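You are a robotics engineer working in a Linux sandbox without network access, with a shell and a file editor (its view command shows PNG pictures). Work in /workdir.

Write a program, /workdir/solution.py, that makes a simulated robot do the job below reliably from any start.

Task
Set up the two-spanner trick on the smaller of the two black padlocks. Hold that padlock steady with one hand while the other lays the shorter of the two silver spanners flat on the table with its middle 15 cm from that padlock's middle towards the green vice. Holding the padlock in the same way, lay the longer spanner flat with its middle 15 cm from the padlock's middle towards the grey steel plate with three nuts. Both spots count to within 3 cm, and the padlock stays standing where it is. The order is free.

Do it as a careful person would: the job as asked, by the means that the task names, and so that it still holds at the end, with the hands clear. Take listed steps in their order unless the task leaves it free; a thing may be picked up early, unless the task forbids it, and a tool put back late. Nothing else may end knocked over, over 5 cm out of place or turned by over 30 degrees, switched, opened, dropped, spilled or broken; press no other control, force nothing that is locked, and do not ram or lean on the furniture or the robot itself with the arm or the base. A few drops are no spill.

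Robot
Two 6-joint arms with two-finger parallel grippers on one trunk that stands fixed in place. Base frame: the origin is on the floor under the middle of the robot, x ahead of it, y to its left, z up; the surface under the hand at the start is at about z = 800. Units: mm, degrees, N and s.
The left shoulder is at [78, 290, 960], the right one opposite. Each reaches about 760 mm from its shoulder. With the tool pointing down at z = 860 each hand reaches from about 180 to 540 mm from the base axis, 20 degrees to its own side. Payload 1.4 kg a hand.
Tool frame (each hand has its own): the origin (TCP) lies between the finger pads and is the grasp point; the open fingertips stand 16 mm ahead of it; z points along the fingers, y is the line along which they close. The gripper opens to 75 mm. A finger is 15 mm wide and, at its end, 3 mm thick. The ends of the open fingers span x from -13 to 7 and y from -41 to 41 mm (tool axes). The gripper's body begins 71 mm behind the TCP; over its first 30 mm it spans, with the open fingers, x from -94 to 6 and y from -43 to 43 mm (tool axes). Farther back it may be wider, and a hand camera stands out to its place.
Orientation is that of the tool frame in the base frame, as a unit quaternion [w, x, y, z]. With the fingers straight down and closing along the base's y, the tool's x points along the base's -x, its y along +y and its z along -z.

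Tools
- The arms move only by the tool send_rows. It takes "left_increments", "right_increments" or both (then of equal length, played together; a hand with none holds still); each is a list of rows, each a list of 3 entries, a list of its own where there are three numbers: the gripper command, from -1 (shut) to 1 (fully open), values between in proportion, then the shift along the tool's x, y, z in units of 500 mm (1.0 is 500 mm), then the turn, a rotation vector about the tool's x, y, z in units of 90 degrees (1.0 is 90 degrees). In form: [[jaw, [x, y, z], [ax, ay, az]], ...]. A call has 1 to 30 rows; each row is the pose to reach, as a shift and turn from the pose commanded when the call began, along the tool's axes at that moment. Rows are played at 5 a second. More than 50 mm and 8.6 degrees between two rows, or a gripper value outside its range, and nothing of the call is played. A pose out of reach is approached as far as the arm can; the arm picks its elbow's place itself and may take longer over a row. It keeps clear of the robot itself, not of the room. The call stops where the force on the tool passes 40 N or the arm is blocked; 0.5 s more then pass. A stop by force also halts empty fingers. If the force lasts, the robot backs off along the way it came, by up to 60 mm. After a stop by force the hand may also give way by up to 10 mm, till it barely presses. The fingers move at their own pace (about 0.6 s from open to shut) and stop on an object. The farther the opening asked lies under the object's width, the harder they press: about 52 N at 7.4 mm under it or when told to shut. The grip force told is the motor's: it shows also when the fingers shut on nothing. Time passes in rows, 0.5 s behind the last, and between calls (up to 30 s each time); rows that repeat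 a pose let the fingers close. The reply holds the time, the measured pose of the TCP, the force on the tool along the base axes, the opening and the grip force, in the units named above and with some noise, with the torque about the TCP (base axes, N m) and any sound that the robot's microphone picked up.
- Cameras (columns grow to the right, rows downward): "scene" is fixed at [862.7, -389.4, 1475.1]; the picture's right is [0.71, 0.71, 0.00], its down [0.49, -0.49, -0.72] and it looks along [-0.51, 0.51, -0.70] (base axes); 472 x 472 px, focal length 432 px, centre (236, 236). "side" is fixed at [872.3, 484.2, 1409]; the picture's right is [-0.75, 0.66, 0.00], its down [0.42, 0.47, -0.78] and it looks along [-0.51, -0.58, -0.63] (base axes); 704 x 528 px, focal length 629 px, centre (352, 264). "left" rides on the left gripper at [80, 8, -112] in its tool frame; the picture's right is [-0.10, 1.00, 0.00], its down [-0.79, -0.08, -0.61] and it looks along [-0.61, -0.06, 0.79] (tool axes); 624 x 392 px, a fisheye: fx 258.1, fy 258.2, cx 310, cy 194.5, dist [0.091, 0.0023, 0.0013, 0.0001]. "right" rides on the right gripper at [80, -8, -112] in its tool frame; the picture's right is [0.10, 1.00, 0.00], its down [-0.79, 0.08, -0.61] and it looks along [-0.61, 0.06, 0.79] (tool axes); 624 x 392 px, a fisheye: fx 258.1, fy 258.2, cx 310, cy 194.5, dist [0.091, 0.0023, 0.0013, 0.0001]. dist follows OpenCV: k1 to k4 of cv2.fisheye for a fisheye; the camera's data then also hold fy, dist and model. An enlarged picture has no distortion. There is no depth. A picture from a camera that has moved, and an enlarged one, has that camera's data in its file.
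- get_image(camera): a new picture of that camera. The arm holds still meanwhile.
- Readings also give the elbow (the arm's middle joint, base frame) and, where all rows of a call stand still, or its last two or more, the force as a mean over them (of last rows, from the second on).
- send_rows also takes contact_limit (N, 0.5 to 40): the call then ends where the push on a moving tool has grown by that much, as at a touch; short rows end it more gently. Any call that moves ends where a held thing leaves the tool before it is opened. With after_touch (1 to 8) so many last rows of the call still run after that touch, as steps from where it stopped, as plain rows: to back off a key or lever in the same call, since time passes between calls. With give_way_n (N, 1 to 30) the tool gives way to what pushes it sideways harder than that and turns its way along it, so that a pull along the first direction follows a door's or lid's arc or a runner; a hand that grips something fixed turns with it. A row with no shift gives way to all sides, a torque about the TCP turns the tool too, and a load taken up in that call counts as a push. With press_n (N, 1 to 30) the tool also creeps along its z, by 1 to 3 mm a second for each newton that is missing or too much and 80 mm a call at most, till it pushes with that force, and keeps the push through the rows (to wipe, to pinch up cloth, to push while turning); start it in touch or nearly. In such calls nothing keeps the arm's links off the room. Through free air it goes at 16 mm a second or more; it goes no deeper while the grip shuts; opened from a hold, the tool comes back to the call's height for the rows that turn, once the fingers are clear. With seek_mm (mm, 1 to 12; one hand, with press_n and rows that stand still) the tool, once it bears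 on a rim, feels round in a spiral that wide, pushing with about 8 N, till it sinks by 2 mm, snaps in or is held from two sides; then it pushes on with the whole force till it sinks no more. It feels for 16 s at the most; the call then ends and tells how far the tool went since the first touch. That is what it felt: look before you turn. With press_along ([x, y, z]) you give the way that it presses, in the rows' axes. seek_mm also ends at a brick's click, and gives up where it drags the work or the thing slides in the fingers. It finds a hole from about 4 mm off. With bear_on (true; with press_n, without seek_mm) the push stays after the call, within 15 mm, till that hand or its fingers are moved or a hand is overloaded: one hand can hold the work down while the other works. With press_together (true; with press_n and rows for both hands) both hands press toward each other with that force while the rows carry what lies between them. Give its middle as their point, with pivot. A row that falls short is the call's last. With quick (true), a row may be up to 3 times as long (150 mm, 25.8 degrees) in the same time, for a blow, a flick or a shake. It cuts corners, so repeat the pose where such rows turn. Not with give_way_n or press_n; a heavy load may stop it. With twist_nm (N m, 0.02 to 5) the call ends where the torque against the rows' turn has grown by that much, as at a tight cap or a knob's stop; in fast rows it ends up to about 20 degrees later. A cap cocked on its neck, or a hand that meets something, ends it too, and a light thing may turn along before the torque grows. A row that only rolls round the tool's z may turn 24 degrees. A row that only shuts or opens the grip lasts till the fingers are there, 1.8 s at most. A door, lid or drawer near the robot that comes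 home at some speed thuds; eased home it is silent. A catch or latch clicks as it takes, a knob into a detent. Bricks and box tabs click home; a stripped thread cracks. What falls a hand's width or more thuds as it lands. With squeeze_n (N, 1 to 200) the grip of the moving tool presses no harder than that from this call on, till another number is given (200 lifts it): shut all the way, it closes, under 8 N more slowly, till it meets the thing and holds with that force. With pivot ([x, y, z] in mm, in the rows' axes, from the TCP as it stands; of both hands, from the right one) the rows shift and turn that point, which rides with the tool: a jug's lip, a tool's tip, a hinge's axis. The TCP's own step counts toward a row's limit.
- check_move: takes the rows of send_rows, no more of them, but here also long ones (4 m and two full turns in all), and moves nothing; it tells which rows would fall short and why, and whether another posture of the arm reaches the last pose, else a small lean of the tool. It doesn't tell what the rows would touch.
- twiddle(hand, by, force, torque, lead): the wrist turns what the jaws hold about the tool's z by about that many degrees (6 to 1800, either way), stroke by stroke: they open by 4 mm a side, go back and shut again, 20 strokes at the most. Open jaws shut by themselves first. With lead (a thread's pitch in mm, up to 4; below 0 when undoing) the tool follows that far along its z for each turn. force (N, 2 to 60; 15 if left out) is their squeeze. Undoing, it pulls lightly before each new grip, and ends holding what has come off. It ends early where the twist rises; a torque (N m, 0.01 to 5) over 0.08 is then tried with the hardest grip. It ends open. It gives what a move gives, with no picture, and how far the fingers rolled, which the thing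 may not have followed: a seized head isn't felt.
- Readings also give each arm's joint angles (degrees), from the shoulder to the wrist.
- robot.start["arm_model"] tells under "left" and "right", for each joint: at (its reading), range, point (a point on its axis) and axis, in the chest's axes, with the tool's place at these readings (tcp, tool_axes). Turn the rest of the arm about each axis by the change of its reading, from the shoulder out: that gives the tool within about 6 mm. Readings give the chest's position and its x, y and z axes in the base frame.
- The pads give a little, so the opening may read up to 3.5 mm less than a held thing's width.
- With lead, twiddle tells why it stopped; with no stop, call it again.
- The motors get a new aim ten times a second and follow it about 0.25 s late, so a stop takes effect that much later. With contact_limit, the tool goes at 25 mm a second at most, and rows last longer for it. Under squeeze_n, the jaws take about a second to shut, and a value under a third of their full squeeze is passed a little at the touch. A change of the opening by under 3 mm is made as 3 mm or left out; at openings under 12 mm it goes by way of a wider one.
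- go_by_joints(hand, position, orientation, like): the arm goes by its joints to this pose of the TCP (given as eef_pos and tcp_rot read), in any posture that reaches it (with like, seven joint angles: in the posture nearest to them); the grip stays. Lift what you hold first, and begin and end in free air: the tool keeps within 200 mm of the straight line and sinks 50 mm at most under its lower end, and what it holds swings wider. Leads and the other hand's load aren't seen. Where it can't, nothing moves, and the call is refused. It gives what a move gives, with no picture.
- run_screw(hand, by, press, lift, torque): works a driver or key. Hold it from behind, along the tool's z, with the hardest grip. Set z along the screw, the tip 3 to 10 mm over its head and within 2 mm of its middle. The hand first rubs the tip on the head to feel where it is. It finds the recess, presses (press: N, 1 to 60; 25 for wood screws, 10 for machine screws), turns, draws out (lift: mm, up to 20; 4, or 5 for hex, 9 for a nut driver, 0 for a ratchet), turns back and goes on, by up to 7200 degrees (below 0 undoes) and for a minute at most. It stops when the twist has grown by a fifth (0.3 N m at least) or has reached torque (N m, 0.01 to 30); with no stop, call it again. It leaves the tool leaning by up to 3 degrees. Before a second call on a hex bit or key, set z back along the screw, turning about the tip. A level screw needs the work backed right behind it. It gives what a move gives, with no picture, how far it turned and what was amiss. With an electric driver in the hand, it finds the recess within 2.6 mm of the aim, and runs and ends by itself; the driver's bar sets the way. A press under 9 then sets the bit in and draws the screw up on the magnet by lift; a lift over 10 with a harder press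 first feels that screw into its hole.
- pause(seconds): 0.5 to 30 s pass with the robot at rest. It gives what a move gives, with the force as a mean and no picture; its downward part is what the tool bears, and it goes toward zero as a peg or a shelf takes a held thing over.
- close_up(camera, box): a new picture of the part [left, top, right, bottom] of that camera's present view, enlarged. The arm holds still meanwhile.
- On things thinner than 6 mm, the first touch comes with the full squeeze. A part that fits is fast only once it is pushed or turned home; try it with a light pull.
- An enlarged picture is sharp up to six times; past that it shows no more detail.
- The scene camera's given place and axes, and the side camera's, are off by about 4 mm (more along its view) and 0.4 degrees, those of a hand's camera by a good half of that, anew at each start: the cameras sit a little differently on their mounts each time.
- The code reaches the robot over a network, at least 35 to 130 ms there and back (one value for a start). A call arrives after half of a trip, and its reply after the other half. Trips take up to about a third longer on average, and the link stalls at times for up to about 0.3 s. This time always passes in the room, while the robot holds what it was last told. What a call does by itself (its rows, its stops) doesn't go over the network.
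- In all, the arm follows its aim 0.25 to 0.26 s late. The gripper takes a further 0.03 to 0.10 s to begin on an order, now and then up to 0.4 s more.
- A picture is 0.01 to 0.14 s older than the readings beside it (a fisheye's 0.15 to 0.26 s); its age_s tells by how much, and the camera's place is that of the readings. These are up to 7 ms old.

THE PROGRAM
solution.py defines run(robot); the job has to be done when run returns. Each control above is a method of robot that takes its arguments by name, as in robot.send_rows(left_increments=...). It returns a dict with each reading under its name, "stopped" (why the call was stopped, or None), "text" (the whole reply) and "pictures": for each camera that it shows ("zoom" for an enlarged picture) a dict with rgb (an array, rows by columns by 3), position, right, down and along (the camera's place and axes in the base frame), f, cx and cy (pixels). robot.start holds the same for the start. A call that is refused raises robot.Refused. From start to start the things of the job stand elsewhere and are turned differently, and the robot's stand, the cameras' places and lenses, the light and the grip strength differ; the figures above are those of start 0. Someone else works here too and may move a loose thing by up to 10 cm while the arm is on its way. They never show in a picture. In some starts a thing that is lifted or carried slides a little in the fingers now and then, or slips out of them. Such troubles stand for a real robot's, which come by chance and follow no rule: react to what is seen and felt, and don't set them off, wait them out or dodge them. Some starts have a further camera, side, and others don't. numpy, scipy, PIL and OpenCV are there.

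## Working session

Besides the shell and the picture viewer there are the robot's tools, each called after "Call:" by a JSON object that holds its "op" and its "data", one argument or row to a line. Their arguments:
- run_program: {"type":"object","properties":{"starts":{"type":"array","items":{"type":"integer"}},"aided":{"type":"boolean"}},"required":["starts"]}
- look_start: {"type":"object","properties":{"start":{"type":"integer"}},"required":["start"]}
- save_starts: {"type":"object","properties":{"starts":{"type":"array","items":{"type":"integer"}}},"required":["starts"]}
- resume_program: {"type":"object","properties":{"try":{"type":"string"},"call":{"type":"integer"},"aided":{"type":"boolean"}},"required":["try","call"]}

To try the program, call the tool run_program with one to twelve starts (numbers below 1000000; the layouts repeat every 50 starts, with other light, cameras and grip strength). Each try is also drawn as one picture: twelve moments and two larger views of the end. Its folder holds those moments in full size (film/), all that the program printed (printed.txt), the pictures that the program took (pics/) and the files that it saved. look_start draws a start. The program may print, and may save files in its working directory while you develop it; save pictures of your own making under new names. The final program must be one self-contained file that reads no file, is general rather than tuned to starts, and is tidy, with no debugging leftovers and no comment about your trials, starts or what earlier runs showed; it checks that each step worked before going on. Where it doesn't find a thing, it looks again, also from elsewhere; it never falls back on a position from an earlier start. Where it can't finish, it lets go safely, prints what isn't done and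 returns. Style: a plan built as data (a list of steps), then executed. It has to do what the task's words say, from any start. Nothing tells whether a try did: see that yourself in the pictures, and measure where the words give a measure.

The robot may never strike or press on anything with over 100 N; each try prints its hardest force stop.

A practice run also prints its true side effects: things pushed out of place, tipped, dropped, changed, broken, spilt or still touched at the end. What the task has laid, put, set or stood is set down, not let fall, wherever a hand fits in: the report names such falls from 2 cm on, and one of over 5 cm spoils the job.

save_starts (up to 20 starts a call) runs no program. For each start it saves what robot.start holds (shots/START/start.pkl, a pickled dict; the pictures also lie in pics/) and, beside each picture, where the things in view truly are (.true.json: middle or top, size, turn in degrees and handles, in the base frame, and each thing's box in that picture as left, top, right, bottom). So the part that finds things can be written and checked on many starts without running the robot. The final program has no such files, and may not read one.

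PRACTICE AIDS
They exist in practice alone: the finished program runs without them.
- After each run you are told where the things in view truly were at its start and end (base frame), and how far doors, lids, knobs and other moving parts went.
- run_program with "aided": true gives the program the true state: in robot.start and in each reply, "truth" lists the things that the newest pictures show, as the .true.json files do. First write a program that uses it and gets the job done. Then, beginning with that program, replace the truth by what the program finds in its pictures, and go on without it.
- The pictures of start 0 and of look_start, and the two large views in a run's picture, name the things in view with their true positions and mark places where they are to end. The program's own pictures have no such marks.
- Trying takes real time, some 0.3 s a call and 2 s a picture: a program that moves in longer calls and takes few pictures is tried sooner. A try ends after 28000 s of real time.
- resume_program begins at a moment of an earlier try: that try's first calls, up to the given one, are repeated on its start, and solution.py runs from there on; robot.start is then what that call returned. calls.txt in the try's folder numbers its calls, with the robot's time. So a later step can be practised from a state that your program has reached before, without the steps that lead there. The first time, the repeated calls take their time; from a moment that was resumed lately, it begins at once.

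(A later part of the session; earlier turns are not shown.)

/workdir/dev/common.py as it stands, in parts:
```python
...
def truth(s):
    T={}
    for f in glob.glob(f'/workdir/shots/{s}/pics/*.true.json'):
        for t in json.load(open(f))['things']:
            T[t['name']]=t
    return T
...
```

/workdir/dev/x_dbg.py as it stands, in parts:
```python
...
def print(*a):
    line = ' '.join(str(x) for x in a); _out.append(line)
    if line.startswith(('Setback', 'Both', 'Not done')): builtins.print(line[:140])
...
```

```bash
cd /workdir/dev; cat p5_hand.py p6_job.py; cat build.py x_dbg.py t_pics.py common.py
```

```text
# Steering a hand

TOUCH_N = 3


class Hand:
    """One arm, steered in the scene's frame. `slant` and `shift` turn its readings into its true pose."""

    def __init__(self, robot, readings, name):
        self.robot, self.readings, self.name, self.side = robot, readings, name, SIDES[name]
        self.slant, self.shift = np.eye(3), np.zeros(3)
        self.placed = False
        self.opening = OPEN
        self.load = None

    def frame(self):
        w, x, y, z = self.readings[self.name + "_tcp_rot"]
        return self.readings[self.name + "_eef_pos"] + self.shift, self.slant @ Rotation.from_quat([x, y, z, w]).as_matrix()

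    def pose(self):
        return pose_of(*self.frame())

    def gap(self):
        return self.readings[self.name + "_finger_gap"]

    def mirrored(self, pose):
        """This hand's counterpart of a pose of the left hand."""
        return np.array(pose, float) * [1, self.side, 1, self.side, 1, self.side]

    def bearing(self, xy):
        """The direction from the shoulder to a place."""
        x, y = xy - (arm_base(self.side) + self.shift)[:2]
        return np.degrees(np.arctan2(y, x))

    def balls(self, poses, gap):
        arm = posture(self.side, poses[..., :3] - self.shift, axes_of(poses))[2] + np.append(self.shift, 0)
        return np.concatenate([into_base(gripper_balls(gap), poses), arm], -2)

    def body(self):
        """The balls of the arm as it stands, with what it carries."""
        balls = self.balls(self.pose(), self.gap())
        return balls if self.load is None else np.vstack([balls, into_base(self.load, self.pose())])

    def send(self, poses, **options):
        """Plays poses as rows. They count from the measured pose, which makes up for the arm's sag."""
        for first in range(0, len(poses), 30):
            place, axes = self.frame()
            rows = [[2 * self.opening / OPEN - 1, ((pose[:3] - place) @ self.slant.T @ axes / 500).tolist(),
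                     (turn_of(axes.T @ axes_of(pose)) / 90).tolist()] for pose in poses[first:first + 30]]
            self.readings.update(self.robot.send_rows(**{self.name + "_increments": rows}, **options))
            if self.readings["stopped"]:
                raise Setback(f"the {self.name} arm was stopped: {self.readings['stopped']}")

    def move(self, *way, step=30.0):
        """Goes through poses at about `step` mm a row."""
        way = np.array([self.pose(), *way])
        change = np.diff(way, axis=0)
        rows = np.cumsum([0, *np.maximum(norm(change[:, :3]), 4.5 * np.abs(change[:, 3:]).sum(1)) / step + 1e-6])
        at = np.linspace(0, rows[-1], int(rows[-1]) + 2)[1:]
        self.send([*np.transpose([np.interp(at, rows, values) for values in way.T]), way[-1]])

    def settle(self, pose, within=1.5, step=12.0):
        """Goes to a pose and works off what friction leaves over. Returns the mm still missing."""
        self.move(pose, step=step)
        for _ in range(6):
            if norm(self.pose()[:3] - pose[:3]) < within:
                break
            self.move(pose, step=step)
        return norm(self.pose()[:3] - pose[:3])

    def grip(self, opening, **options):
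        """Opens or shuts the fingers in place and returns their gap."""
        self.opening = opening
        self.send([self.pose()] * 4, **options)
        return self.gap()

    def touch_down(self):
        """Feels its way down onto the table."""
        down = np.array([0, 0, -1.0]) @ self.frame()[1]
        self.send([self.pose()] * 6, press_n=TOUCH_N, press_along=down.tolist())

    def see(self, picture, table):
        """Places a picture of this hand's camera on the table's map, and with it the hand."""
        view, (place, axes), gap = View(picture), self.frame(), self.gap()
        read_place = place - self.shift
        mount, read_axes = view.at - read_place, view.axes
        view.at, view.axes = place + self.slant @ mount, self.slant @ read_axes
        for corners in gripper_corners(gap):
            view.hide(place + corners @ axes.T, 4)
        view.placed = table.locate(view, place, 1.0 if self.placed else 3.0)
        self.placed |= view.placed > GOOD_MATCH
        self.slant = view.axes @ read_axes.T
        self.shift = view.at - self.slant @ mount - read_place
        return view
# The job

ERRANDS = {"short spanner": "vice", "long spanner": "plate"}
SPOT_DISTANCE = 150.0
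CLOSE_ENOUGH = 18.0
PINCH_N = 12
ROUNDS = 9
REST = (290, 300, 1010, 0, 5, 0)
LOOKOUTS = [REST, (390, 300, 1060, 5, 25, 0), (380, 190, 1040, -20, 15, 0), (300, 400, 1040, -15, 10, 0), (330, 400, 1080, 25, 30, 0)]


def size_pair(sightings):
    """The smaller and the larger of two like things, each from its best sighting."""
    ranked = sorted(sightings, key=lambda thing: -thing.match)
    for other in ranked[1:]:
        if norm(other.xy - ranked[0].xy) > 25 and abs(np.log(other.length / ranked[0].length)) > 0.08:
            return sorted((ranked[0], other), key=lambda thing: thing.length)
    return []


class Job:
    def __init__(self, robot):
        self.robot = robot
        self.readings = dict(robot.start)
        self.hands = [Hand(robot, self.readings, name) for name in SIDES]
        self.table = TableMap(View(robot.start["pictures"]["scene"]))
        self.things, self.clutter, self.laid = {}, [], set()
        self.pinch_gap = self.pick_pose = self.lay_offset = None
        for hand in self.hands:
            self.table.add(hand.see(robot.start["pictures"][hand.name], self.table))

    def other(self, hand):
        return self.hands[1 - self.hands.index(hand)]

    def room(self, hand, *ignored, other_arm=None):
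        things = [thing for name, thing in self.things.items() if name not in ignored] + self.clutter
        return Room(hand, things, self.other(hand).body() if other_arm is None else other_arm)

    def spot(self, name):
        middle = self.things["padlock"].xy
        towards = self.things[ERRANDS[name]].xy - middle
        return middle + SPOT_DISTANCE * towards / norm(towards)

    def unfinished(self):
        return [name for name in ERRANDS if name not in self.laid or norm(self.things[name].xy - self.spot(name)) > CLOSE_ENOUGH]

    # Looking

    def look(self, hand):
        for _ in range(2):
            self.readings.update(self.robot.pause(seconds=0.5))
            view = hand.see(self.robot.get_image(camera=hand.name)["pictures"][hand.name], self.table)
            if view.placed > GOOD_MATCH:
                break
        view.hide_balls(self.other(hand).body())
        return view

    def overview(self):
        view = View(self.robot.get_image(camera="scene")["pictures"]["scene"])
        for hand in self.hands:
            view.hide_balls(hand.body())
        return view

    def survey(self):
        """Looks from one place after another until all things are found, and ends at rest."""
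        spanners, padlocks, views = [], [], []
        for lookout in LOOKOUTS:
            for hand in self.hands:
                self.travel(hand, hand.mirrored(lookout))
            new = [view for view in map(self.look, self.hands) if view.placed > GOOD_MATCH] + [self.overview()]
            for view in new:
                self.table.add(view)
                spanners += find_spanners(view)
                padlocks += find_padlocks(view)
                for name, find in (("vice", find_vice), ("plate", find_plate)):
                    thing = name not in self.things and find(view)
                    if thing:
                        self.things[name] = thing
            views += new
            found = dict([*zip(ERRANDS, size_pair(spanners)), *zip(["padlock"], size_pair(padlocks))])
            missing = [name for name in ("padlock", *ERRANDS) if name not in found]
            missing += [name for name in ERRANDS.values() if name not in self.things]
            if not missing:
                break
        self.things.update(found)
        self.clutter = find_clutter(views, self.things.values())
        for hand in self.hands:
            self.rest(hand)
        if missing:
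            raise Setback("not found: " + ", ".join(missing))

    def approach(self, hand, name, plan):
        """Brings the hand over the first pose that `plan` gives, looks at the thing from there and
        plans anew, until both stay as they are. Returns that plan."""
        fit, find = (fit_padlock, find_padlocks) if name == "padlock" else (fit_spanner, find_spanners)
        poses = plan()
        for _ in range(4):
            self.travel(hand, above(hand, poses[0], HOVER))
            view, before = self.look(hand), self.things[name]
            thing = fit(view, before)
            if thing.match < 0.5:
                alike = [other for other in find(view) + find(self.overview()) if norm(other.xy - before.xy) < 150
                         and abs(np.log(other.length / before.length)) < 0.1]
                if not alike:
                    raise Setback(f"the {name} is no longer where it was")
                thing = replace(before, xy=alike[0].xy, yaw=alike[0].yaw)
            self.things[name] = thing
            poses = plan()
            if norm(thing.xy - before.xy) < 12 and norm(above(hand, poses[0], HOVER) - hand.pose()) < 35:
                return poses
        raise Setback(f"the {name} could not be pinned down")

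    # Steps

    def travel(self, hand, goal):
        if norm(goal - hand.pose()) > 12:
            hand.move(*plan_route(self.room(hand), hand.pose(), goal))
            hand.settle(goal, within=8)

    def rest(self, hand):
        self.travel(hand, hand.mirrored(REST))

    def hold(self, hand):
        pose, = self.approach(hand, "padlock", lambda: [plan_pinch(self.room(hand, "padlock"), self.things["padlock"])[1]])
        hand.settle(above(hand, pose, 25), within=4)
        if hand.settle(pose) > 6:
            raise Setback("the hand didn't get to the padlock")
        self.pinch_gap = hand.grip(0, squeeze_n=PINCH_N)
        if not 2.5 < self.pinch_gap < self.things["padlock"].length + 5:
            raise Setback("the fingers didn't close on the padlock")

    def take(self, hand, name, holder_arm):
        def plan():
            return plan_grasp(self.room(hand, name), self.room(hand, name, other_arm=holder_arm), self.things[name], self.spot(name))[1]

        pick, lay = self.approach(hand, name, plan)
        spanner = self.things[name]
        self.laid.discard(name)
        hand.opening = PICK_GAP
        hand.settle(above(hand, pick, 25), within=4)
        hand.settle(lifted(pick, 5), within=2.5)
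        hand.touch_down()
        if not 0.05 < hand.grip(0, squeeze_n=200) / spanner.length < 0.11:
            raise Setback(f"the fingers didn't close on the {name}'s handle")
        hand.load = into_tool(spanner_balls(spanner), pick)
        self.lay_offset = lay - np.pad(self.spot(name), (0, 4))

    def carry(self, hand, name):
        goal, gap = lifted(self.lay_offset + np.pad(self.spot(name), (0, 4))), hand.gap()
        start = np.array([*hand.pose()[:2], goal[2], *hand.pose()[3:]])
        way = plan_route(self.room(hand, name), start, goal, hand.load)
        hand.settle(start, within=4)
        hand.move(*way, step=20)
        if abs(hand.gap() - gap) > 4:
            raise Setback(f"the {name} slipped")

    def lay(self, hand, name):
        self.look(hand)
        hand.settle(lifted(self.lay_offset + np.pad(self.spot(name), (0, 4)), 7), within=3)
        if abs(self.other(hand).gap() - self.pinch_gap) > 3:
            raise Setback("the padlock got out of the fingers")
        self.put_down(hand)
        self.things[name] = replace(self.things[name], xy=self.spot(name), yaw=self.lay_offset[3])
        self.laid.add(name)
        self.release(hand)

    def put_down(self, hand):
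        hand.touch_down()
        hand.grip(PICK_GAP)
        hand.load = None

    def release(self, hand):
        """Opens the fingers and draws them up."""
        if hand.opening < PICK_GAP:
            hand.grip(OPEN)
        pose = hand.pose()
        if pose[2] < TABLE_Z + HOVER:
            hand.settle(above(hand, pose, HOVER), within=10)
        hand.opening = OPEN

    def let_go(self):
        """Sets down what is carried and frees both hands, whatever state they are in."""
        for hand in sorted(self.hands, key=lambda hand: hand.load is None):
            for action in ([self.put_down] if hand.load is not None else []) + [self.release, self.rest]:
                try:
                    action(hand)
                except (Setback, self.robot.Refused) as trouble:
                    print(trouble)

    def plan(self):
        """The steps that lay one more spanner. The padlock is held before the spanner is touched,
        unless the holding hand would be in the way; then the spanner waits over its spot for it."""
        plans = []
        for name in self.unfinished():
            spanner, spot = self.things[name], self.spot(name)
            for layer in sorted(self.hands, key=lambda hand: -hand.side * (spot - self.things["padlock"].xy)[1]):
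                holder = self.other(layer)
                for early in (False, True):
                    try:
                        holder_arm = holder.balls(plan_pinch(self.room(holder, "padlock"), self.things["padlock"])[1], self.things["padlock"].length)
                        lay_room = self.room(layer, name, other_arm=holder_arm)
                        pick_room = self.room(layer, name) if early else lay_room
                        cost, (pick, lay) = plan_grasp(pick_room, lay_room, spanner, spot)
                        plan_route(pick_room, lifted(pick), lifted(lay), into_tool(spanner_balls(spanner), pick))
                    except Setback:
                        continue
                    fetch = [(self.take, layer, name, holder_arm), (self.carry, layer, name)]
                    steps = fetch + [(self.hold, holder)] if early else [(self.hold, holder)] + fetch
                    steps += [(self.lay, layer, name), (self.rest, layer), (self.release, holder), (self.rest, holder)]
                    plans.append((cost + 1.5 * early, steps))
                if plans:
                    return min(plans, key=lambda pair: pair[0])[1]
        raise Setback("there is no clear way to lay " + " or ".join("the " + name for name in self.unfinished()))


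def run(robot):
    job = Job(robot)
    for rounds_left in range(ROUNDS, -1, -1):
        try:
            job.survey()
            if not job.unfinished():
                print("Both spanners lie on their spots.")
                return
            for action, *details in job.plan() if rounds_left else []:
                action(*details)
        except (Setback, robot.Refused) as trouble:
            print("Setback:", trouble)
            job.let_go()
    print("Not done: " + ", ".join(f"the {name} isn't laid on its spot" for name in job.unfinished()))
import re,sys
parts=['p0_head.py','p1_view.py','p2_find.py','p3_arm.py','p4_plan.py','p5_hand.py','p6_job.py']
import os
src='\n\n'.join(open('/workdir/dev/'+p).read().strip('\n')+'\n' for p in parts if os.path.exists('/workdir/dev/'+p))
open('/workdir/dev/sol.py','w').write(src)
if len(sys.argv)>1:
    extra='' if sys.argv[1]=='final' else '\n\n'+open('/workdir/dev/'+sys.argv[1]).read()
    open('/workdir/solution.py','w').write(src+extra)
import pickle, time
np.set_printoptions(precision=1, suppress=True, linewidth=200)
class Spy:
    def __init__(s, robot):
        s.r = robot; s.start = robot.start; s.Refused = robot.Refused; s.log = [('start', {}, robot.start)]
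    def __getattr__(s, name):
        def call(**kw):
            out = getattr(s.r, name)(**kw); s.log.append((name, kw, out)); return out
        return call
    def save(s): pickle.dump(s.log, open('log.pkl', 'wb'))

import builtins
_out = []
def print(*a):
    line = ' '.join(str(x) for x in a); _out.append(line)
    if line.startswith(('Setback', 'Both', 'Not done')): builtins.print(line[:140])
def _short(t): return f"({t.xy[0]:.0f},{t.xy[1]:.0f} y{t.yaw:.0f} {t.length:.0f}x{t.width:.0f} m{t.match:.2f})"
def _wrap(cls, name, after):
    f = getattr(cls, name)
    def g(self, *a, **k):
        out = f(self, *a, **k); after(self, out, *a); return out
    g.__name__ = name; setattr(cls, name, g)
_T = lambda j: f"[{j.readings['time_s']:.0f}s #{len(j.robot.log)-1}]"
_wrap(Job, 'survey', lambda j, o: print(_T(j), 'survey', {k: _short(v) for k, v in j.things.items()}, 'clutter', [_short(c) for c in j.clutter if c.xy[0] < 800]))
_wrap(Job, 'look', lambda j, v, h: print(_T(j), '   look', h.name, f'{v.placed:.2f}', turn_of(h.slant), h.shift, 'at', h.pose()))
_wrap(Job, 'approach', lambda j, o, h, n, p: print(_T(j), '  approach', h.name, n, _short(j.things[n]), np.array(o).tolist() and np.array(o).round(1).tolist()))
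_wrap(Job, 'plan', lambda j, o: print(_T(j), 'plan', [s[0].__name__ + ':' + s[1].name[0] for s in o]))
for _n in ('hold', 'take', 'carry', 'put_down', 'lay'):
    _wrap(Job, _n, lambda j, o, h, *a, n=_n: print(_T(j), n, h.name, h.pose(), 'gap', h.gap(), j.readings[h.name + '_gripper_force']))
_wrap(Hand, 'settle', lambda h, o, p: print(f'      settle {h.name}', h.pose() - p))
_run = run
def run(robot):
    robot = Spy(robot)
    try: _run(robot)
    finally:
        robot.save()
        for i, (n, kw, r) in enumerate(robot.log):
            for l in r.get('text', '').split('\n'):
                if i and l and not l.startswith(('left_', 'right_', 'chest', 'time', 'taken')) and 'joints allow' not in l: print('NOTE', i, l[:170])
        open('dbg.txt', 'w').write('\n'.join(_out) + '\n')
import pickle,sys,numpy as np,cv2
L=pickle.load(open(f'/workdir/runs/{sys.argv[1]}/log.pkl','rb'))
ims=[]
for i in map(int,sys.argv[2:]):
    p=list(L[i][2]['pictures'].values())[0]; im=np.zeros((392,624,3),np.uint8); a=p['rgb']
    if a.shape[0]!=392: a=cv2.resize(a,(int(a.shape[1]*392/a.shape[0]),392))
    im[:,:a.shape[1]]=a; cv2.putText(im,str(i),(5,20),0,0.7,(255,255,255),2); ims.append(im)
while len(ims)%3: ims.append(0*ims[0])
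cv2.imwrite('o.jpg',np.vstack([np.hstack(ims[k:k+3]) for k in range(0,len(ims),3)])[:,:,::-1])
import pickle, json, glob, numpy as np, cv2
def load(s):
    return pickle.load(open(f'/workdir/shots/{s}/start.pkl','rb'))
def truth(s):
    T={}
    for f in glob.glob(f'/workdir/shots/{s}/pics/*.true.json'):
        for t in json.load(open(f))['things']:
            T[t['name']]=t
    return T
from scipy.spatial.transform import Rotation as Rot
def cam_R(p): return np.array([p['right'],p['down'],p['along']],float).T
def project(p,P,R=None,C=None):
    R=cam_R(p) if R is None else R; C=np.array(p['position']) if C is None else C
    q=(np.asarray(P,float)-C)@R
    if p.get('model')=='fisheye':
        r=np.hypot(q[...,0],q[...,1])+1e-9; th=np.arctan2(r,q[...,2]); k=p['dist']; t2=th*th
        td=th*(1+t2*(k[0]+t2*(k[1]+t2*(k[2]+t2*k[3]))))
        return np.stack([p['f']*td*q[...,0]/r+p['cx'],p['fy']*td*q[...,1]/r+p['cy']],-1)
    z=np.where(q[...,2]>1,q[...,2],1e-3)
    return np.stack([p['f']*q[...,0]/z+p['cx'],p['f']*q[...,1]/z+p['cy']],-1)
def ortho(p,x0=150,x1=1000,y0=-850,y1=800,res=1.0,z=800,R=None,C=None):
    xs=np.arange(x1,x0,-res); ys=np.arange(y1,y0,-res)
    X,Y=np.meshgrid(xs,ys,indexing='ij')
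    uv=project(p,np.stack([X,Y,np.full_like(X,z)],-1),R,C).astype(np.float32)-0.5
    return cv2.remap(p['rgb'],uv[...,0],uv[...,1],cv2.INTER_CUBIC)
```

```bash
cd /workdir/dev; python3 t_pics.py 010_start21 79 81 85 87; cat ../runs/010_start21/dbg.txt | cut -c1-220 | head -90
```

```text
      settle left [-0.9  0.2 -0.1  0.  -0.4 -0.1]
      settle right [ 0.2  1.  -0.5  0.3 -0.   0.2]
[12s #6]    look left 0.85 [ 2.1  3.  -1.8] [-13.1  13.1   4.9] at [ 285.1  297.4 1010.9    0.2    3.3   -1.3]
[14s #8]    look right 0.90 [ 0.8 -1.7  1. ] [-11.9   5.4   1.3] at [ 289.5 -295.5 1010.6    0.3    4.7    0.7]
[14s #9] survey {'vice': '(669,689 y0 200x200 m0.78)', 'plate': '(614,-536 y-90 247x76 m0.98)', 'short spanner': '(489,323 y89 177x35 m0.79)', 'long spanner': '(610,-97 y89 204x41 m0.91)', 'padlock': '(652,4 y-88 35x14 m
[14s #9] plan ['hold:r', 'take:l', 'carry:l', 'lay:l', 'rest:l', 'release:r', 'rest:r']
      settle right [ 1.5 -0.9  1.7 -0.3  0.  -0.1]
[35s #13]    look right 0.76 [-0.  -1.   1.3] [-10.1   7.2  -0.5] at [629.8  -5.6 903.7  10.8  52.3  -0.6]
[35s #13]   approach right padlock (652,4 y84 38x15 m0.98) [[645.8, 3.5, 833.9, 5.3, 52.6, 1.6]]
      settle right [ 1.6 -0.4 -0.2 -0.3  0.3  0.3]
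      settle right [-1.3 -0.2 -4.7  0.1 -0.5 -0.1]
[51s #23] hold right [644.1   3.3 830.6   5.5  52.    1.2] gap 37.8 9.0
      settle left [ 0.5  0.3 -0.7 -0.2 -0.1  0.1]
[59s #27]    look left 0.86 [ 1.2  2.7 -2.1] [-8.8  8.1 -0.8] at [473.2 326.1 880.8 -91.1  36.5   0.7]
[59s #27]   approach left short spanner (489,322 y89 177x35 m0.96) [[488.8, 331.0, 817.2, -90.7, 35.4, 0.3], [648.4, 158.5, 817.2, -32.2, 35.4, 0.3]]
      settle left [ 3.5  1.4 -0.1 -0.  -0.2  0.4]
      settle left [-1.   0.8  0.   0.4 -0.1  0.3]
[68s #32] take left [487.1 331.8 819.  -90.2  35.3   0.3] gap 13.0 50.4
      settle left [-0.5  0.2 -3.7 -0.1 -0.2 -0.5]
[74s #36] carry left [646.7 161.7 846.9 -32.5  36.    1.1] gap 13.0 49.9
[78s #40]    look left 0.63 [ 1.2  2.7 -2.1] [-8.8  8.1 -0.8] at [646.8 161.5 847.  -32.4  36.1   1.3]
      settle left [ 0.5 -0.4  2.7 -0.   0.2 -0. ]
[90s #48] put_down left [652.4 163.3 826.7 -31.7  35.8   1.2] gap 35.6 0.0
      settle left [-1.1 -2.5 -1.7 -0.5 -0.1 -0.5]
[93s #50] lay left [630.8 165.5 895.  -32.2  35.7   0.7] gap 36.0 0.0
      settle left [-1.9  1.   1.8  0.4  0.2 -0.2]
      settle right [ 1.8 -0.1  1.4  0.1  0.6  0.3]
      settle right [-1.5 -0.2  2.7  0.   0.4  0. ]
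[108s #58]    look left 0.89 [ 2.   3.  -1.7] [-13.8  12.    4.3] at [ 282.8  305.1 1016.6    0.8    4.8    0.7]
[110s #60]    look right 0.89 [ 0.7 -1.8  1.3] [-11.9   6.5   0.9] at [ 286.6 -300.9 1014.     0.     6.2    0.7]
[110s #61] survey {'vice': '(669,689 y0 200x200 m0.78)', 'plate': '(614,-536 y-90 247x76 m0.98)', 'short spanner': '(656,158 y-32 179x36 m0.89)', 'long spanner': '(610,-97 y89 205x41 m0.91)', 'padlock': '(651,5 y-89 34x1
[110s #61] plan ['take:r', 'carry:r', 'hold:l', 'lay:r', 'rest:r', 'release:l', 'rest:l']
      settle right [ 1.4  0.4 -0.2  0.4  0.  -0. ]
[137s #65]    look right 0.90 [ 0.6 -1.8  1. ] [-7.5  4.4 -0.4] at [ 593.4 -115.5  888.5   89.2   37.9  -10.9]
[137s #65]   approach right long spanner (609,-95 y89 205x41 m0.91) [[607.1, -106.8, 819.9, 89.3, 37.4, -10.3], [633.4, -154.2, 819.9, 62.6, 37.4, -10.3]]
      settle right [-0.4  1.1  1.6 -0.5  0.5  0.2]
      settle right [0.4 0.2 1.4 0.1 0.1 0. ]
[145s #69] take right [ 607.2 -106.6  816.4   89.2   37.4  -10.5] gap 15.2 50.3
      settle right [ 1.3 -0.6  3.6 -0.  -0.1 -0.2]
[154s #75] carry right [ 633.2 -151.3  833.6   62.7   37.6  -10.3] gap 15.2 50.4
      settle left [ 1.6 -0.9  0.4  0.3  0.   0.1]
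[164s #81]    look left 0.50 [ 2.   3.  -1.7] [-13.8  12.    4.3] at [626.7  14.1 904.9  -8.5  51.1  -0.6]
      settle left [ 1.2 -1.2  1.3 -0.3  0.4  0.3]
[174s #87]    look left 0.63 [ 2.   3.  -1.7] [-13.8  12.    4.3] at [644.7   3.8 906.8 -28.8  52.8  -1. ]
[174s #87]   approach left padlock (666,-8 y79 38x15 m0.76) [[659.2, -5.2, 834.5, -25.9, 52.5, -0.9]]
      settle left [-0.3  3.5 -1.9  0.2 -0.9 -0.2]
      settle left [ 0.1 -0.4  1.3 -0.   0.2 -0.1]
[191s #96] hold left [655.2  -7.6 835.2 -26.7  51.8  -1.5] gap 12.4 7.7
[192s #98]    look right 0.92 [ 0.2 -1.6  1.2] [-8.9  4.9 -0.6] at [ 630.9 -151.4  831.6   63.    37.   -10. ]
      settle right [-1.1  0.9  2.4 -0.2  0.1  0.2]
[197s #101] put_down right [ 648.1 -164.5  817.1   62.5   38.5  -11.3] gap 36.0 0.0
      settle right [ 1.8  0.4 -8.4  0.2 -0.1  0.1]
[199s #102] lay right [ 629.4 -168.8  878.7   62.7   38.4  -11.1] gap 36.0 0.0
      settle right [-2.  -1.   0.3 -0.3 -0.4  0.1]
      settle left [-3.9 -2.4 -0.7 -0.4 -0.6 -0.3]
      settle left [-0.7  1.4  0.1  0.2 -0.  -0.2]
[216s #111]    look left 0.88 [ 2.   3.  -1.5] [-13.5  13.5   4.1] at [ 289.5  302.9 1009.9    0.5    5.    -0.3]
[218s #113]    look right 0.89 [ 0.7 -1.8  1.1] [-11.9   5.4   0.5] at [ 284.7 -300.4 1011.3   -0.4    4.7    0.5]
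[218s #114] survey {'vice': '(669,689 y0 200x200 m0.78)', 'plate': '(614,-536 y-90 247x76 m0.98)', 'short spanner': '(656,158 y-32 179x36 m0.88)', 'long spanner': '(653,-156 y62 205x41 m0.91)', 'padlock': '(640,3 y-28 35
[218s #114] plan ['hold:l', 'take:r', 'carry:r', 'lay:r', 'rest:r', 'release:l', 'rest:l']
      settle left [-0.9 -1.4 -1.   0.1  0.1  0.1]
[242s #118]    look left 0.70 [4.1 2.2 0. ] [ -8.2  14.6 -11.6] at [621.3  15.2 884.7 -26.2  46.4   2.4]
[242s #118]   approach left padlock (640,2 y-27 38x15 m0.98) [[635.4, 4.8, 831.0, -27.3, 45.7, 0.0]]
      settle left [ 0.8 -0.4 -0.3 -0.1 -0.3 -0.1]
      settle left [ 0.1 -0.1 -1.   0.1 -0.1 -0.1]
[256s #126] hold left [636.    5.3 829.8 -26.9  45.6   0.1] gap 15.2 13.2
      settle right [-1.1 -1.  -4.  -0.   0.1  0.1]
[264s #130]    look right 0.93 [ 0.2 -1.7  0.9] [-7.9  2.5  0.1] at [ 624.3 -184.   884.    62.1   39.2   -5.3]
[264s #130]   approach right long spanner (653,-155 y62 205x41 m0.92) [[643.4, -172.3, 818.3, 62.2, 39.0, -4.9], [619.9, -162.3, 818.3, 50.8, 39.0, -4.9]]
      settle right [ 1.2  1.2 -0.6  0.2  0.2  0.1]
      settle right [ 2.6 -0.   9.  -0.1  0.3 -0.5]
[279s #141] take right [ 645.6 -171.6  815.4   62.2   39.7   -5.4] gap 15.2 49.8
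      settle right [ 2.6 -0.4  2.7 -0.   0.1 -0.3]
[285s #144] carry right [ 613.6 -165.7  822.    50.8   37.7   -4. ] gap 15.2 50.0
[286s #146]    look right 0.83 [ 0.1 -1.4  1. ] [-9.   2.8 -1.2] at [ 612.5 -165.3  820.7   50.9   37.4   -3.8]
      settle right [-2.1 -0.4 -1.8  0.  -0.3  0.2]
[293s #151] put_down right [ 625.8 -160.1  823.3   50.8   40.6   -6.2] gap 36.3 0.1
      settle right [ 1.   0.9 -9.3 -0.  -0.1  0.3]
[295s #152] lay right [ 606.4 -164.2  884.    50.7   40.5   -5.9] gap 36.3 0.2
      settle right [-0.6 -0.4  2.9 -0.2  0.7  0.2]
      settle left [-0.4  1.3 -2.2  0.  -0.5 -0. ]
      settle left [-1.9  0.2  3.2 -0.2  0.7 -0.2]
[312s #161]    look left 0.86 [ 2.   2.7 -1.7] [-14.2  12.6   2.5] at [ 282.1  298.2 1027.3   -1.8    5.2   -2.4]
[314s #163]    look right 0.91 [ 0.7 -1.8  1.1] [-11.7   5.8   1. ] at [ 286.4 -297.4 1014.8   -0.2    5.9    0.8]
      settle left [-0.2 -0.3 -0.7  0.4 -0.4 -0.3]
[330s #166] survey {'vice': '(669,689 y0 200x200 m0.78)', 'plate': '(614,-536 y-90 247x76 m0.98)', 'short spanner': '(656,158 y-32 179x36 m0.88)', 'long spanner': '(635,-150 y50 204x41 m0.90)', 'padlock': '(640,2 y-28 35
Both spanners lie on their spots.
```

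View /workdir/dev/o.jpg

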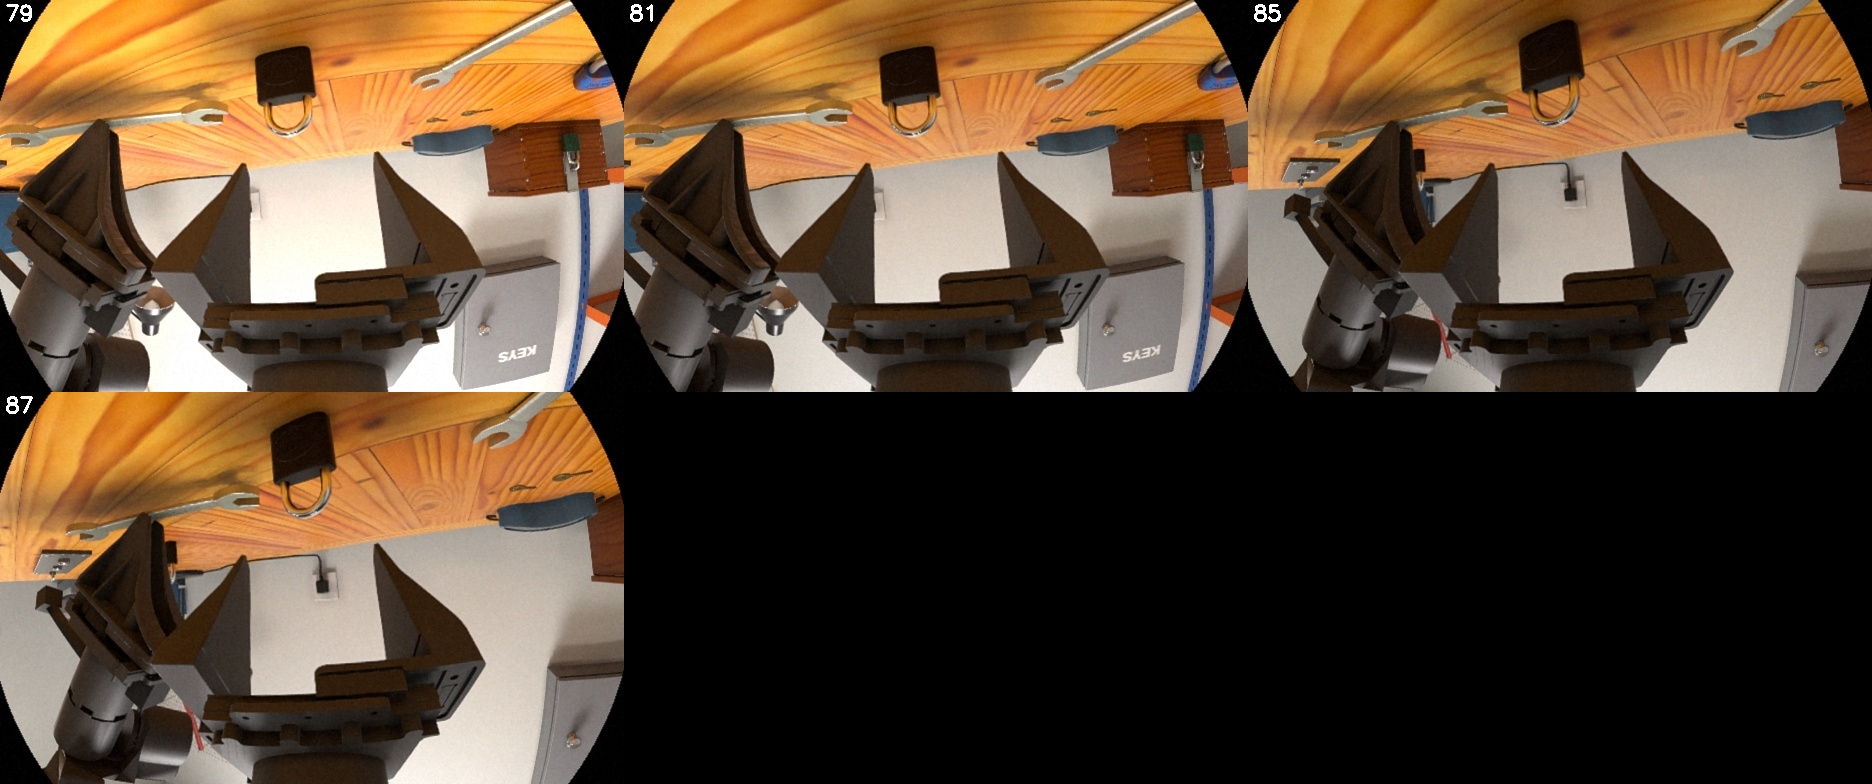

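```bash
cd /workdir/dev; cat fingertips_old.py; cat t_loc.py | head -50; grep -v settle ../runs/010_start5/dbg.txt | cut -c1-200 | grep -v "look" | head -60
```

```text
def fingertips(view, expected):
    """Pixels of the open fingers' tips near the expected ones, if both stand against the wood."""
    found = []
    for u, v in expected.round().astype(int):
        window = np.s_[v - 16:v + 17, u - 16:u + 17]
        orange = cv2.resize(view.orange[window], None, fx=4, fy=4, interpolation=cv2.INTER_CUBIC)
        labels, count = ndimage.label(orange < 0.5 * np.median(orange[:24]))
        rows, cols = np.nonzero(labels)
        if count != 1 or view.wood[window][:6].mean() < 0.95 or not 16 < rows.min() < 100:
            return None
        end = rows < rows.min() + 20
        if not 10 < end.sum() / 20 < 36:
            return None
        found.append((np.array([cols[end].mean(), rows[end].mean()]) - 1.5) / 4 + (u - 16, v - 16))
    return np.array(found)
from common import load
from sol import *
import pickle,time,sys
np.set_printoptions(precision=1,suppress=True,linewidth=170)
L=pickle.load(open('/workdir/runs/008_start13/log.pkl','rb'))
rd=dict(L[0][2]); H={n:Hand(None,rd,n) for n in SIDES}; table=TableMap(View(rd['pictures']['scene']))
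for i,(n,kw,r) in enumerate(L):
    rd.update(r)
    for c,p in r.get('pictures',{}).items():
        if c in H:
            t=time.time(); v=H[c].see(p,table); print(i,c,round(v.placed,2),turn_of(H[c].slant),H[c].shift,round(time.time()-t,2))
            if i<15: table.add(v)
Q=[];t=time.time()
for s in range(50):
    rd=load(s); table=TableMap(View(rd['pictures']['scene']))
    for c in SIDES:
        h=Hand(None,rd,c); v=h.see(rd['pictures'][c],table); Q.append(v.placed)
        if v.placed<0.82: print(s,c,v.placed,turn_of(h.slant),h.shift)
print(min(Q),np.mean(Q),(time.time()-t)/100)
[57s #22] survey {'vice': '(611,655 y0 200x200 m0.70)', 'plate': '(572,-539 y90 248x79 m0.98)', 'short spanner': '(540,325 y89 179x36 m0.92)', 'long spanner': '(542,-106 y89 206x41 m0.91)', 'padlock':
[57s #22] plan ['hold:r', 'take:l', 'carry:l', 'lay:l', 'rest:l', 'release:r', 'rest:r']
[68s #26]   approach right padlock (579,-27 y89 38x15 m0.84) [[574.5, -27.1, 833.2, 5.3, 32.6, 0.2]]
[81s #33] hold right [573.  -26.6 827.4   5.4  32.3   0.2] gap 37.6 9.4
[89s #37]   approach left short spanner (539,325 y89 179x36 m0.98) [[539.3, 330.1, 817.7, -91.1, 24.3, 0.9], [583.2, 127.1, 817.7, -59.9, 24.3, 0.9]]
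[99s #42] take left [535.9 329.8 813.7 -90.8  24.7  -0. ] gap 12.8 57.5
Setback: the left arm was stopped: stopped in row 7 (left hand): the held thing left the tool; the commanded pose is now the measured one
[108s #48] put_down left [564.3 214.  830.6 -73.3  25.1   1.8] gap 36.0 0.0
[131s #62] survey {'vice': '(611,655 y0 200x200 m0.70)', 'plate': '(572,-539 y90 248x79 m0.98)', 'short spanner': '(553,249 y-79 179x36 m0.94)', 'long spanner': '(542,-106 y89 206x41 m0.91)', 'padlock
[131s #62] plan ['hold:r', 'take:l', 'carry:l', 'lay:l', 'rest:l', 'release:r', 'rest:r']
[154s #66]   approach right padlock (578,-25 y87 38x15 m0.84) [[573.9, -25.6, 833.4, 6.1, 32.6, -0.0]]
[165s #71] hold right [573.9 -25.1 831.9   6.   32.9  -0.6] gap 37.6 15.5
[173s #75]   approach left short spanner (553,250 y-79 179x36 m0.97) [[551.6, 255.0, 817.5, -79.3, 23.8, 0.0], [581.9, 129.3, 817.5, -55.1, 23.8, 0.0]]
[181s #79] take left [550.  255.2 813.6 -79.2  23.8  -0.1] gap 12.8 57.1
Setback: the left arm was stopped: stopped in row 2 (left hand): the held thing left the tool; the commanded pose is now the measured one
[189s #84] put_down left [552.6 254.6 820.1 -79.6  24.    0.5] gap 36.0 0.0
[211s #98] survey {'vice': '(611,655 y0 200x200 m0.70)', 'plate': '(572,-539 y90 248x79 m0.98)', 'short spanner': '(547,249 y-80 180x36 m0.94)', 'long spanner': '(542,-106 y89 206x41 m0.91)', 'padlock
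[211s #98] plan ['hold:r', 'take:l', 'carry:l', 'lay:l', 'rest:l', 'release:r', 'rest:r']
[234s #102]   approach right padlock (578,-25 y88 38x15 m0.83) [[573.9, -24.9, 833.3, 6.3, 32.6, -0.1]]
[249s #112] hold right [572.8 -26.2 832.8   6.4  32.3  -0.4] gap 37.6 11.7
[257s #116]   approach left short spanner (547,249 y-80 180x36 m0.97) [[546.0, 254.6, 817.5, -79.6, 23.7, 0.0], [581.8, 129.8, 817.5, -55.1, 23.7, 0.0]]
[265s #120] take left [543.9 253.7 813.8 -79.4  24.   -0.1] gap 12.8 56.8
Setback: the left arm was stopped: stopped in row 4 (left hand): the held thing left the tool; the commanded pose is now the measured one
[274s #126] put_down left [570.2 186.2 841.  -65.9  26.1   2.3] gap 36.0 0.1
[296s #140] survey {'vice': '(611,655 y0 200x200 m0.70)', 'plate': '(572,-539 y90 248x79 m0.98)', 'short spanner': '(549,219 y-77 179x36 m0.95)', 'long spanner': '(542,-106 y89 206x41 m0.91)', 'padloc
[296s #140] plan ['hold:r', 'take:l', 'carry:l', 'lay:l', 'rest:l', 'release:r', 'rest:r']
[320s #144]   approach right padlock (577,-24 y85 38x15 m0.83) [[573.4, -24.4, 833.1, 5.2, 32.8, -0.0]]
[334s #152] hold right [573.9 -23.5 833.5   5.3  32.9  -0.1] gap 37.6 11.0
[342s #156]   approach left short spanner (549,220 y-77 179x36 m0.95) [[547.8, 225.1, 817.5, -76.6, 24.0, 0.0], [581.7, 130.5, 817.5, -56.6, 24.0, 0.0]]
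[352s #162] take left [549.3 223.9 813.6 -76.5  24.6  -0.1] gap 12.8 57.5
Setback: the left arm was stopped: stopped in row 3 (left hand): the held thing left the tool; the commanded pose is now the measured one
[358s #166] put_down left [553.2 224.5 821.5 -76.4  24.6   1. ] gap 36.0 0.0
[380s #180] survey {'vice': '(611,655 y0 200x200 m0.70)', 'plate': '(572,-539 y90 248x79 m0.98)', 'short spanner': '(545,220 y-78 179x36 m0.94)', 'long spanner': '(542,-106 y89 206x41 m0.91)', 'padloc
[380s #180] plan ['hold:r', 'take:l', 'carry:l', 'lay:l', 'rest:l', 'release:r', 'rest:r']
[404s #184]   approach right padlock (577,-23 y86 38x15 m0.84) [[573.4, -22.9, 832.5, 5.3, 32.9, -0.1]]
[417s #191] hold right [572.  -22.7 827.7   5.6  32.4  -0.1] gap 37.6 15.5
[424s #195]   approach left short spanner (545,221 y-78 179x36 m0.96) [[543.8, 225.5, 817.5, -78.1, 23.2, 0.0], [581.3, 131.5, 817.5, -53.9, 23.2, 0.0]]
[433s #200] take left [544.6 224.4 813.8 -78.2  23.6  -0.2] gap 12.8 57.4
[438s #204] carry left [584.8 132.1 845.3 -54.1  23.9   1. ] gap 12.8 56.9
[447s #211] put_down left [583.  132.5 814.2 -53.7  23.3   0.3] gap 36.0 0.0
[450s #213] lay left [559.9 138.2 880.3 -53.7  22.8  -0.3] gap 36.0 0.1
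[467s #224] survey {'vice': '(611,655 y0 200x200 m0.70)', 'plate': '(572,-539 y90 248x79 m0.98)', 'short spanner': '(583,126 y-55 177x35 m0.96)', 'long spanner': '(542,-106 y89 206x41 m0.91)', 'padloc
[467s #224] plan ['take:r', 'carry:r', 'hold:l', 'lay:r', 'rest:r', 'release:l', 'rest:l']
[496s #228]   approach right long spanner (541,-105 y89 206x41 m0.95) [[541.1, -111.0, 817.6, 89.0, 21.7, -0.5], [574.8, -177.4, 817.6, 70.0, 21.7, -0.5]]
[505s #233] take right [ 540.6 -109.3  817.9   88.7   21.9    0.1] gap 15.2 56.3
[515s #239] carry right [ 575.9 -175.7  844.8   69.8   22.5   -1. ] gap 15.2 57.1
[523s #243]   approach left padlock (578,-21 y-82 38x15 m0.99) [[571.7, -21.0, 835.0, -2.2, 46.3, -0.7]]
[539s #253] hold left [571.9 -20.9 837.7  -2.   46.4  -0.8] gap 37.2 13.1
[545s #258] put_down right [ 582.5 -176.3  818.6   70.2   22.1   -2.2] gap 36.0 0.0
[549s #260] lay right [ 561.9 -180.9  889.6   70.2   22.4   -2.4] gap 36.0 0.1
[566s #271] survey {'vice': '(611,655 y0 200x200 m0.70)', 'plate': '(572,-539 y90 248x79 m0.98)', 'short spanner': '(583,126 y-55 177x35 m0.96)', 'long spanner': '(577,-174 y70 206x41 m0.95)', 'padloc
Both spanners lie on their spots.
NOTE 46 stopped in row 7 (left hand): the held thing left the tool; the commanded pose is now the measured one
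NOTE 82 stopped in row 2 (left hand): the held thing left the tool; the commanded pose is now the measured one
NOTE 124 stopped in row 4 (left hand): the held thing left the tool; the commanded pose is now the measured one
NOTE 164 stopped in row 3 (left hand): the held thing left the tool; the commanded pose is now the measured one
```

```bash
cd /workdir/dev; ls ../runs ../runs/010_start5; cat t_plan.py; python3 - <<'E'
from common import *
T=truth(0)
for k,v in T.items(): print(k,{a:b for a,b in v.items() if a not in('name','box')})
E
```

```text
../runs:
002_start1
005_start0
006_start0
007_start11
007_start12
007_start13
007_start17
007_start2
007_start7
008_start13
009_start0
009_start1
010_start12
010_start16
010_start2
010_start21
010_start31
010_start5
010_start7
010_start8

../runs/010_start5:
calls.txt
dbg.txt
film
film.png
log.pkl
pics
printed.txt
solution.py
from common import load,truth
import sol
from sol import *
import time,sys
np.set_printoptions(precision=0,suppress=True,linewidth=200)
def fake(s,slant=0):
    T=truth(s); tb=np.array(T['wooden table top']['top'][:2]); c=lambda n:np.array(T[n]['centre'][:2])
    j=Job.__new__(Job); j.readings={}; j.hands=[Hand(None,j.readings,n) for n in SIDES]; j.laid=set()
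    for h in j.hands: put(h,h.mirrored(REST),75)
    j.things={'padlock':Thing(c('small padlock'),90,38,15,57),'short spanner':Thing(c('seventeen millimetre spanner'),90,176,35,8),'long spanner':Thing(c('nineteen millimetre spanner'),90,202,40,8),
      'vice':Thing(tb+[-55,690],0,200,200,140),'plate':Thing(tb+[-105,-440],90,262,82,30)}
    j.clutter=[Thing(tb+[38,-235],90,60,35,70),Thing(tb+[-25,392],0,80,50,50)]
    return j
def put(h,pose,gap):
    x,y,z,w=Rotation.from_matrix(h.slant.T@axes_of(pose)).as_quat(); h.readings.update({h.name+'_tcp_rot':[w,x,y,z],h.name+'_eef_pos':pose[:3]-h.shift,h.name+'_finger_gap':gap})
if __name__=='__main__':
  for s in (map(int,sys.argv[1:]) if len(sys.argv)>1 else range(50)):
    j=fake(s)
    for k in range(2):
        t=time.time()
        try: steps=j.plan()
        except Setback as e: print(s,'FAIL',e); break
        early=steps[0][0].__name__=='take'; tk=[x for x in steps if x[0].__name__=='take'][0]; _,layer,name,arm=tk; holder=j.other(layer)
        hr=j.room(holder,'padlock'); c1,hp=plan_pinch(hr,j.things['padlock'])
        lr=j.room(layer,name,other_arm=arm); pr=j.room(layer,name) if early else lr
        c2,(pick,lay)=plan_grasp(pr,lr,j.things[name],j.spot(name)); load_=into_tool(spanner_balls(j.things[name]),pick)
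        way=plan_route(pr,lifted(pick),lifted(lay),load_)
        print(s,name[0],layer.name[0],'E' if early else ' ','hold %.1f'%c1,hp[2:]-[800,0,0,0],hr.margins(hp,75)[[0,3,4]].clip(0,99),'| grasp %.1f'%c2,'off',round(norm(pick[:2]-j.things[name].xy)),pick[3:],round(lay[3]),pr.margins(pick,36,load_)[:4].clip(0,99),lr.margins(lay,36,load_)[:4].clip(0,99),pr.margins(way,16,load_).min(0)[:4].clip(0,99),'%.0fs'%(time.time()-t))
        j.things[name]=replace(j.things[name],xy=j.spot(name),yaw=lay[3]); j.laid.add(name)
small padlock {'centre': [663.0, 42.0, 816.0], 'size': [38.0, 15.0, 33.0], 'yaw': -90.0, 'tilt': 0, 'foot_top_z': [800.0, 833.0]}
seventeen millimetre spanner {'centre': [494.0, 203.0, 803.0], 'size': [176.0, 35.0, 7.0], 'yaw': -90.0, 'tilt': 0, 'foot_top_z': [800.0, 807.0]}
wooden table top {'top': [725.0, -50.0, 800.0], 'size': [1520.0, 830.0], 'yaw': -90.0}
nineteen millimetre spanner {'centre': [432.0, -157.0, 804.0], 'size': [202.0, 40.0, 8.0], 'yaw': -90.0, 'tilt': 0, 'foot_top_z': [800.0, 808.0]}
small padlock shackle {'centre': [663.0, 43.0, 844.0], 'handles': [[663.0, 42.0, 854.0]], 'moves': 'slides', 'axis': [0.0, 0.0, 1.0], 'now': 0.1, 'shut_open': [0.0, 8.0]}
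```

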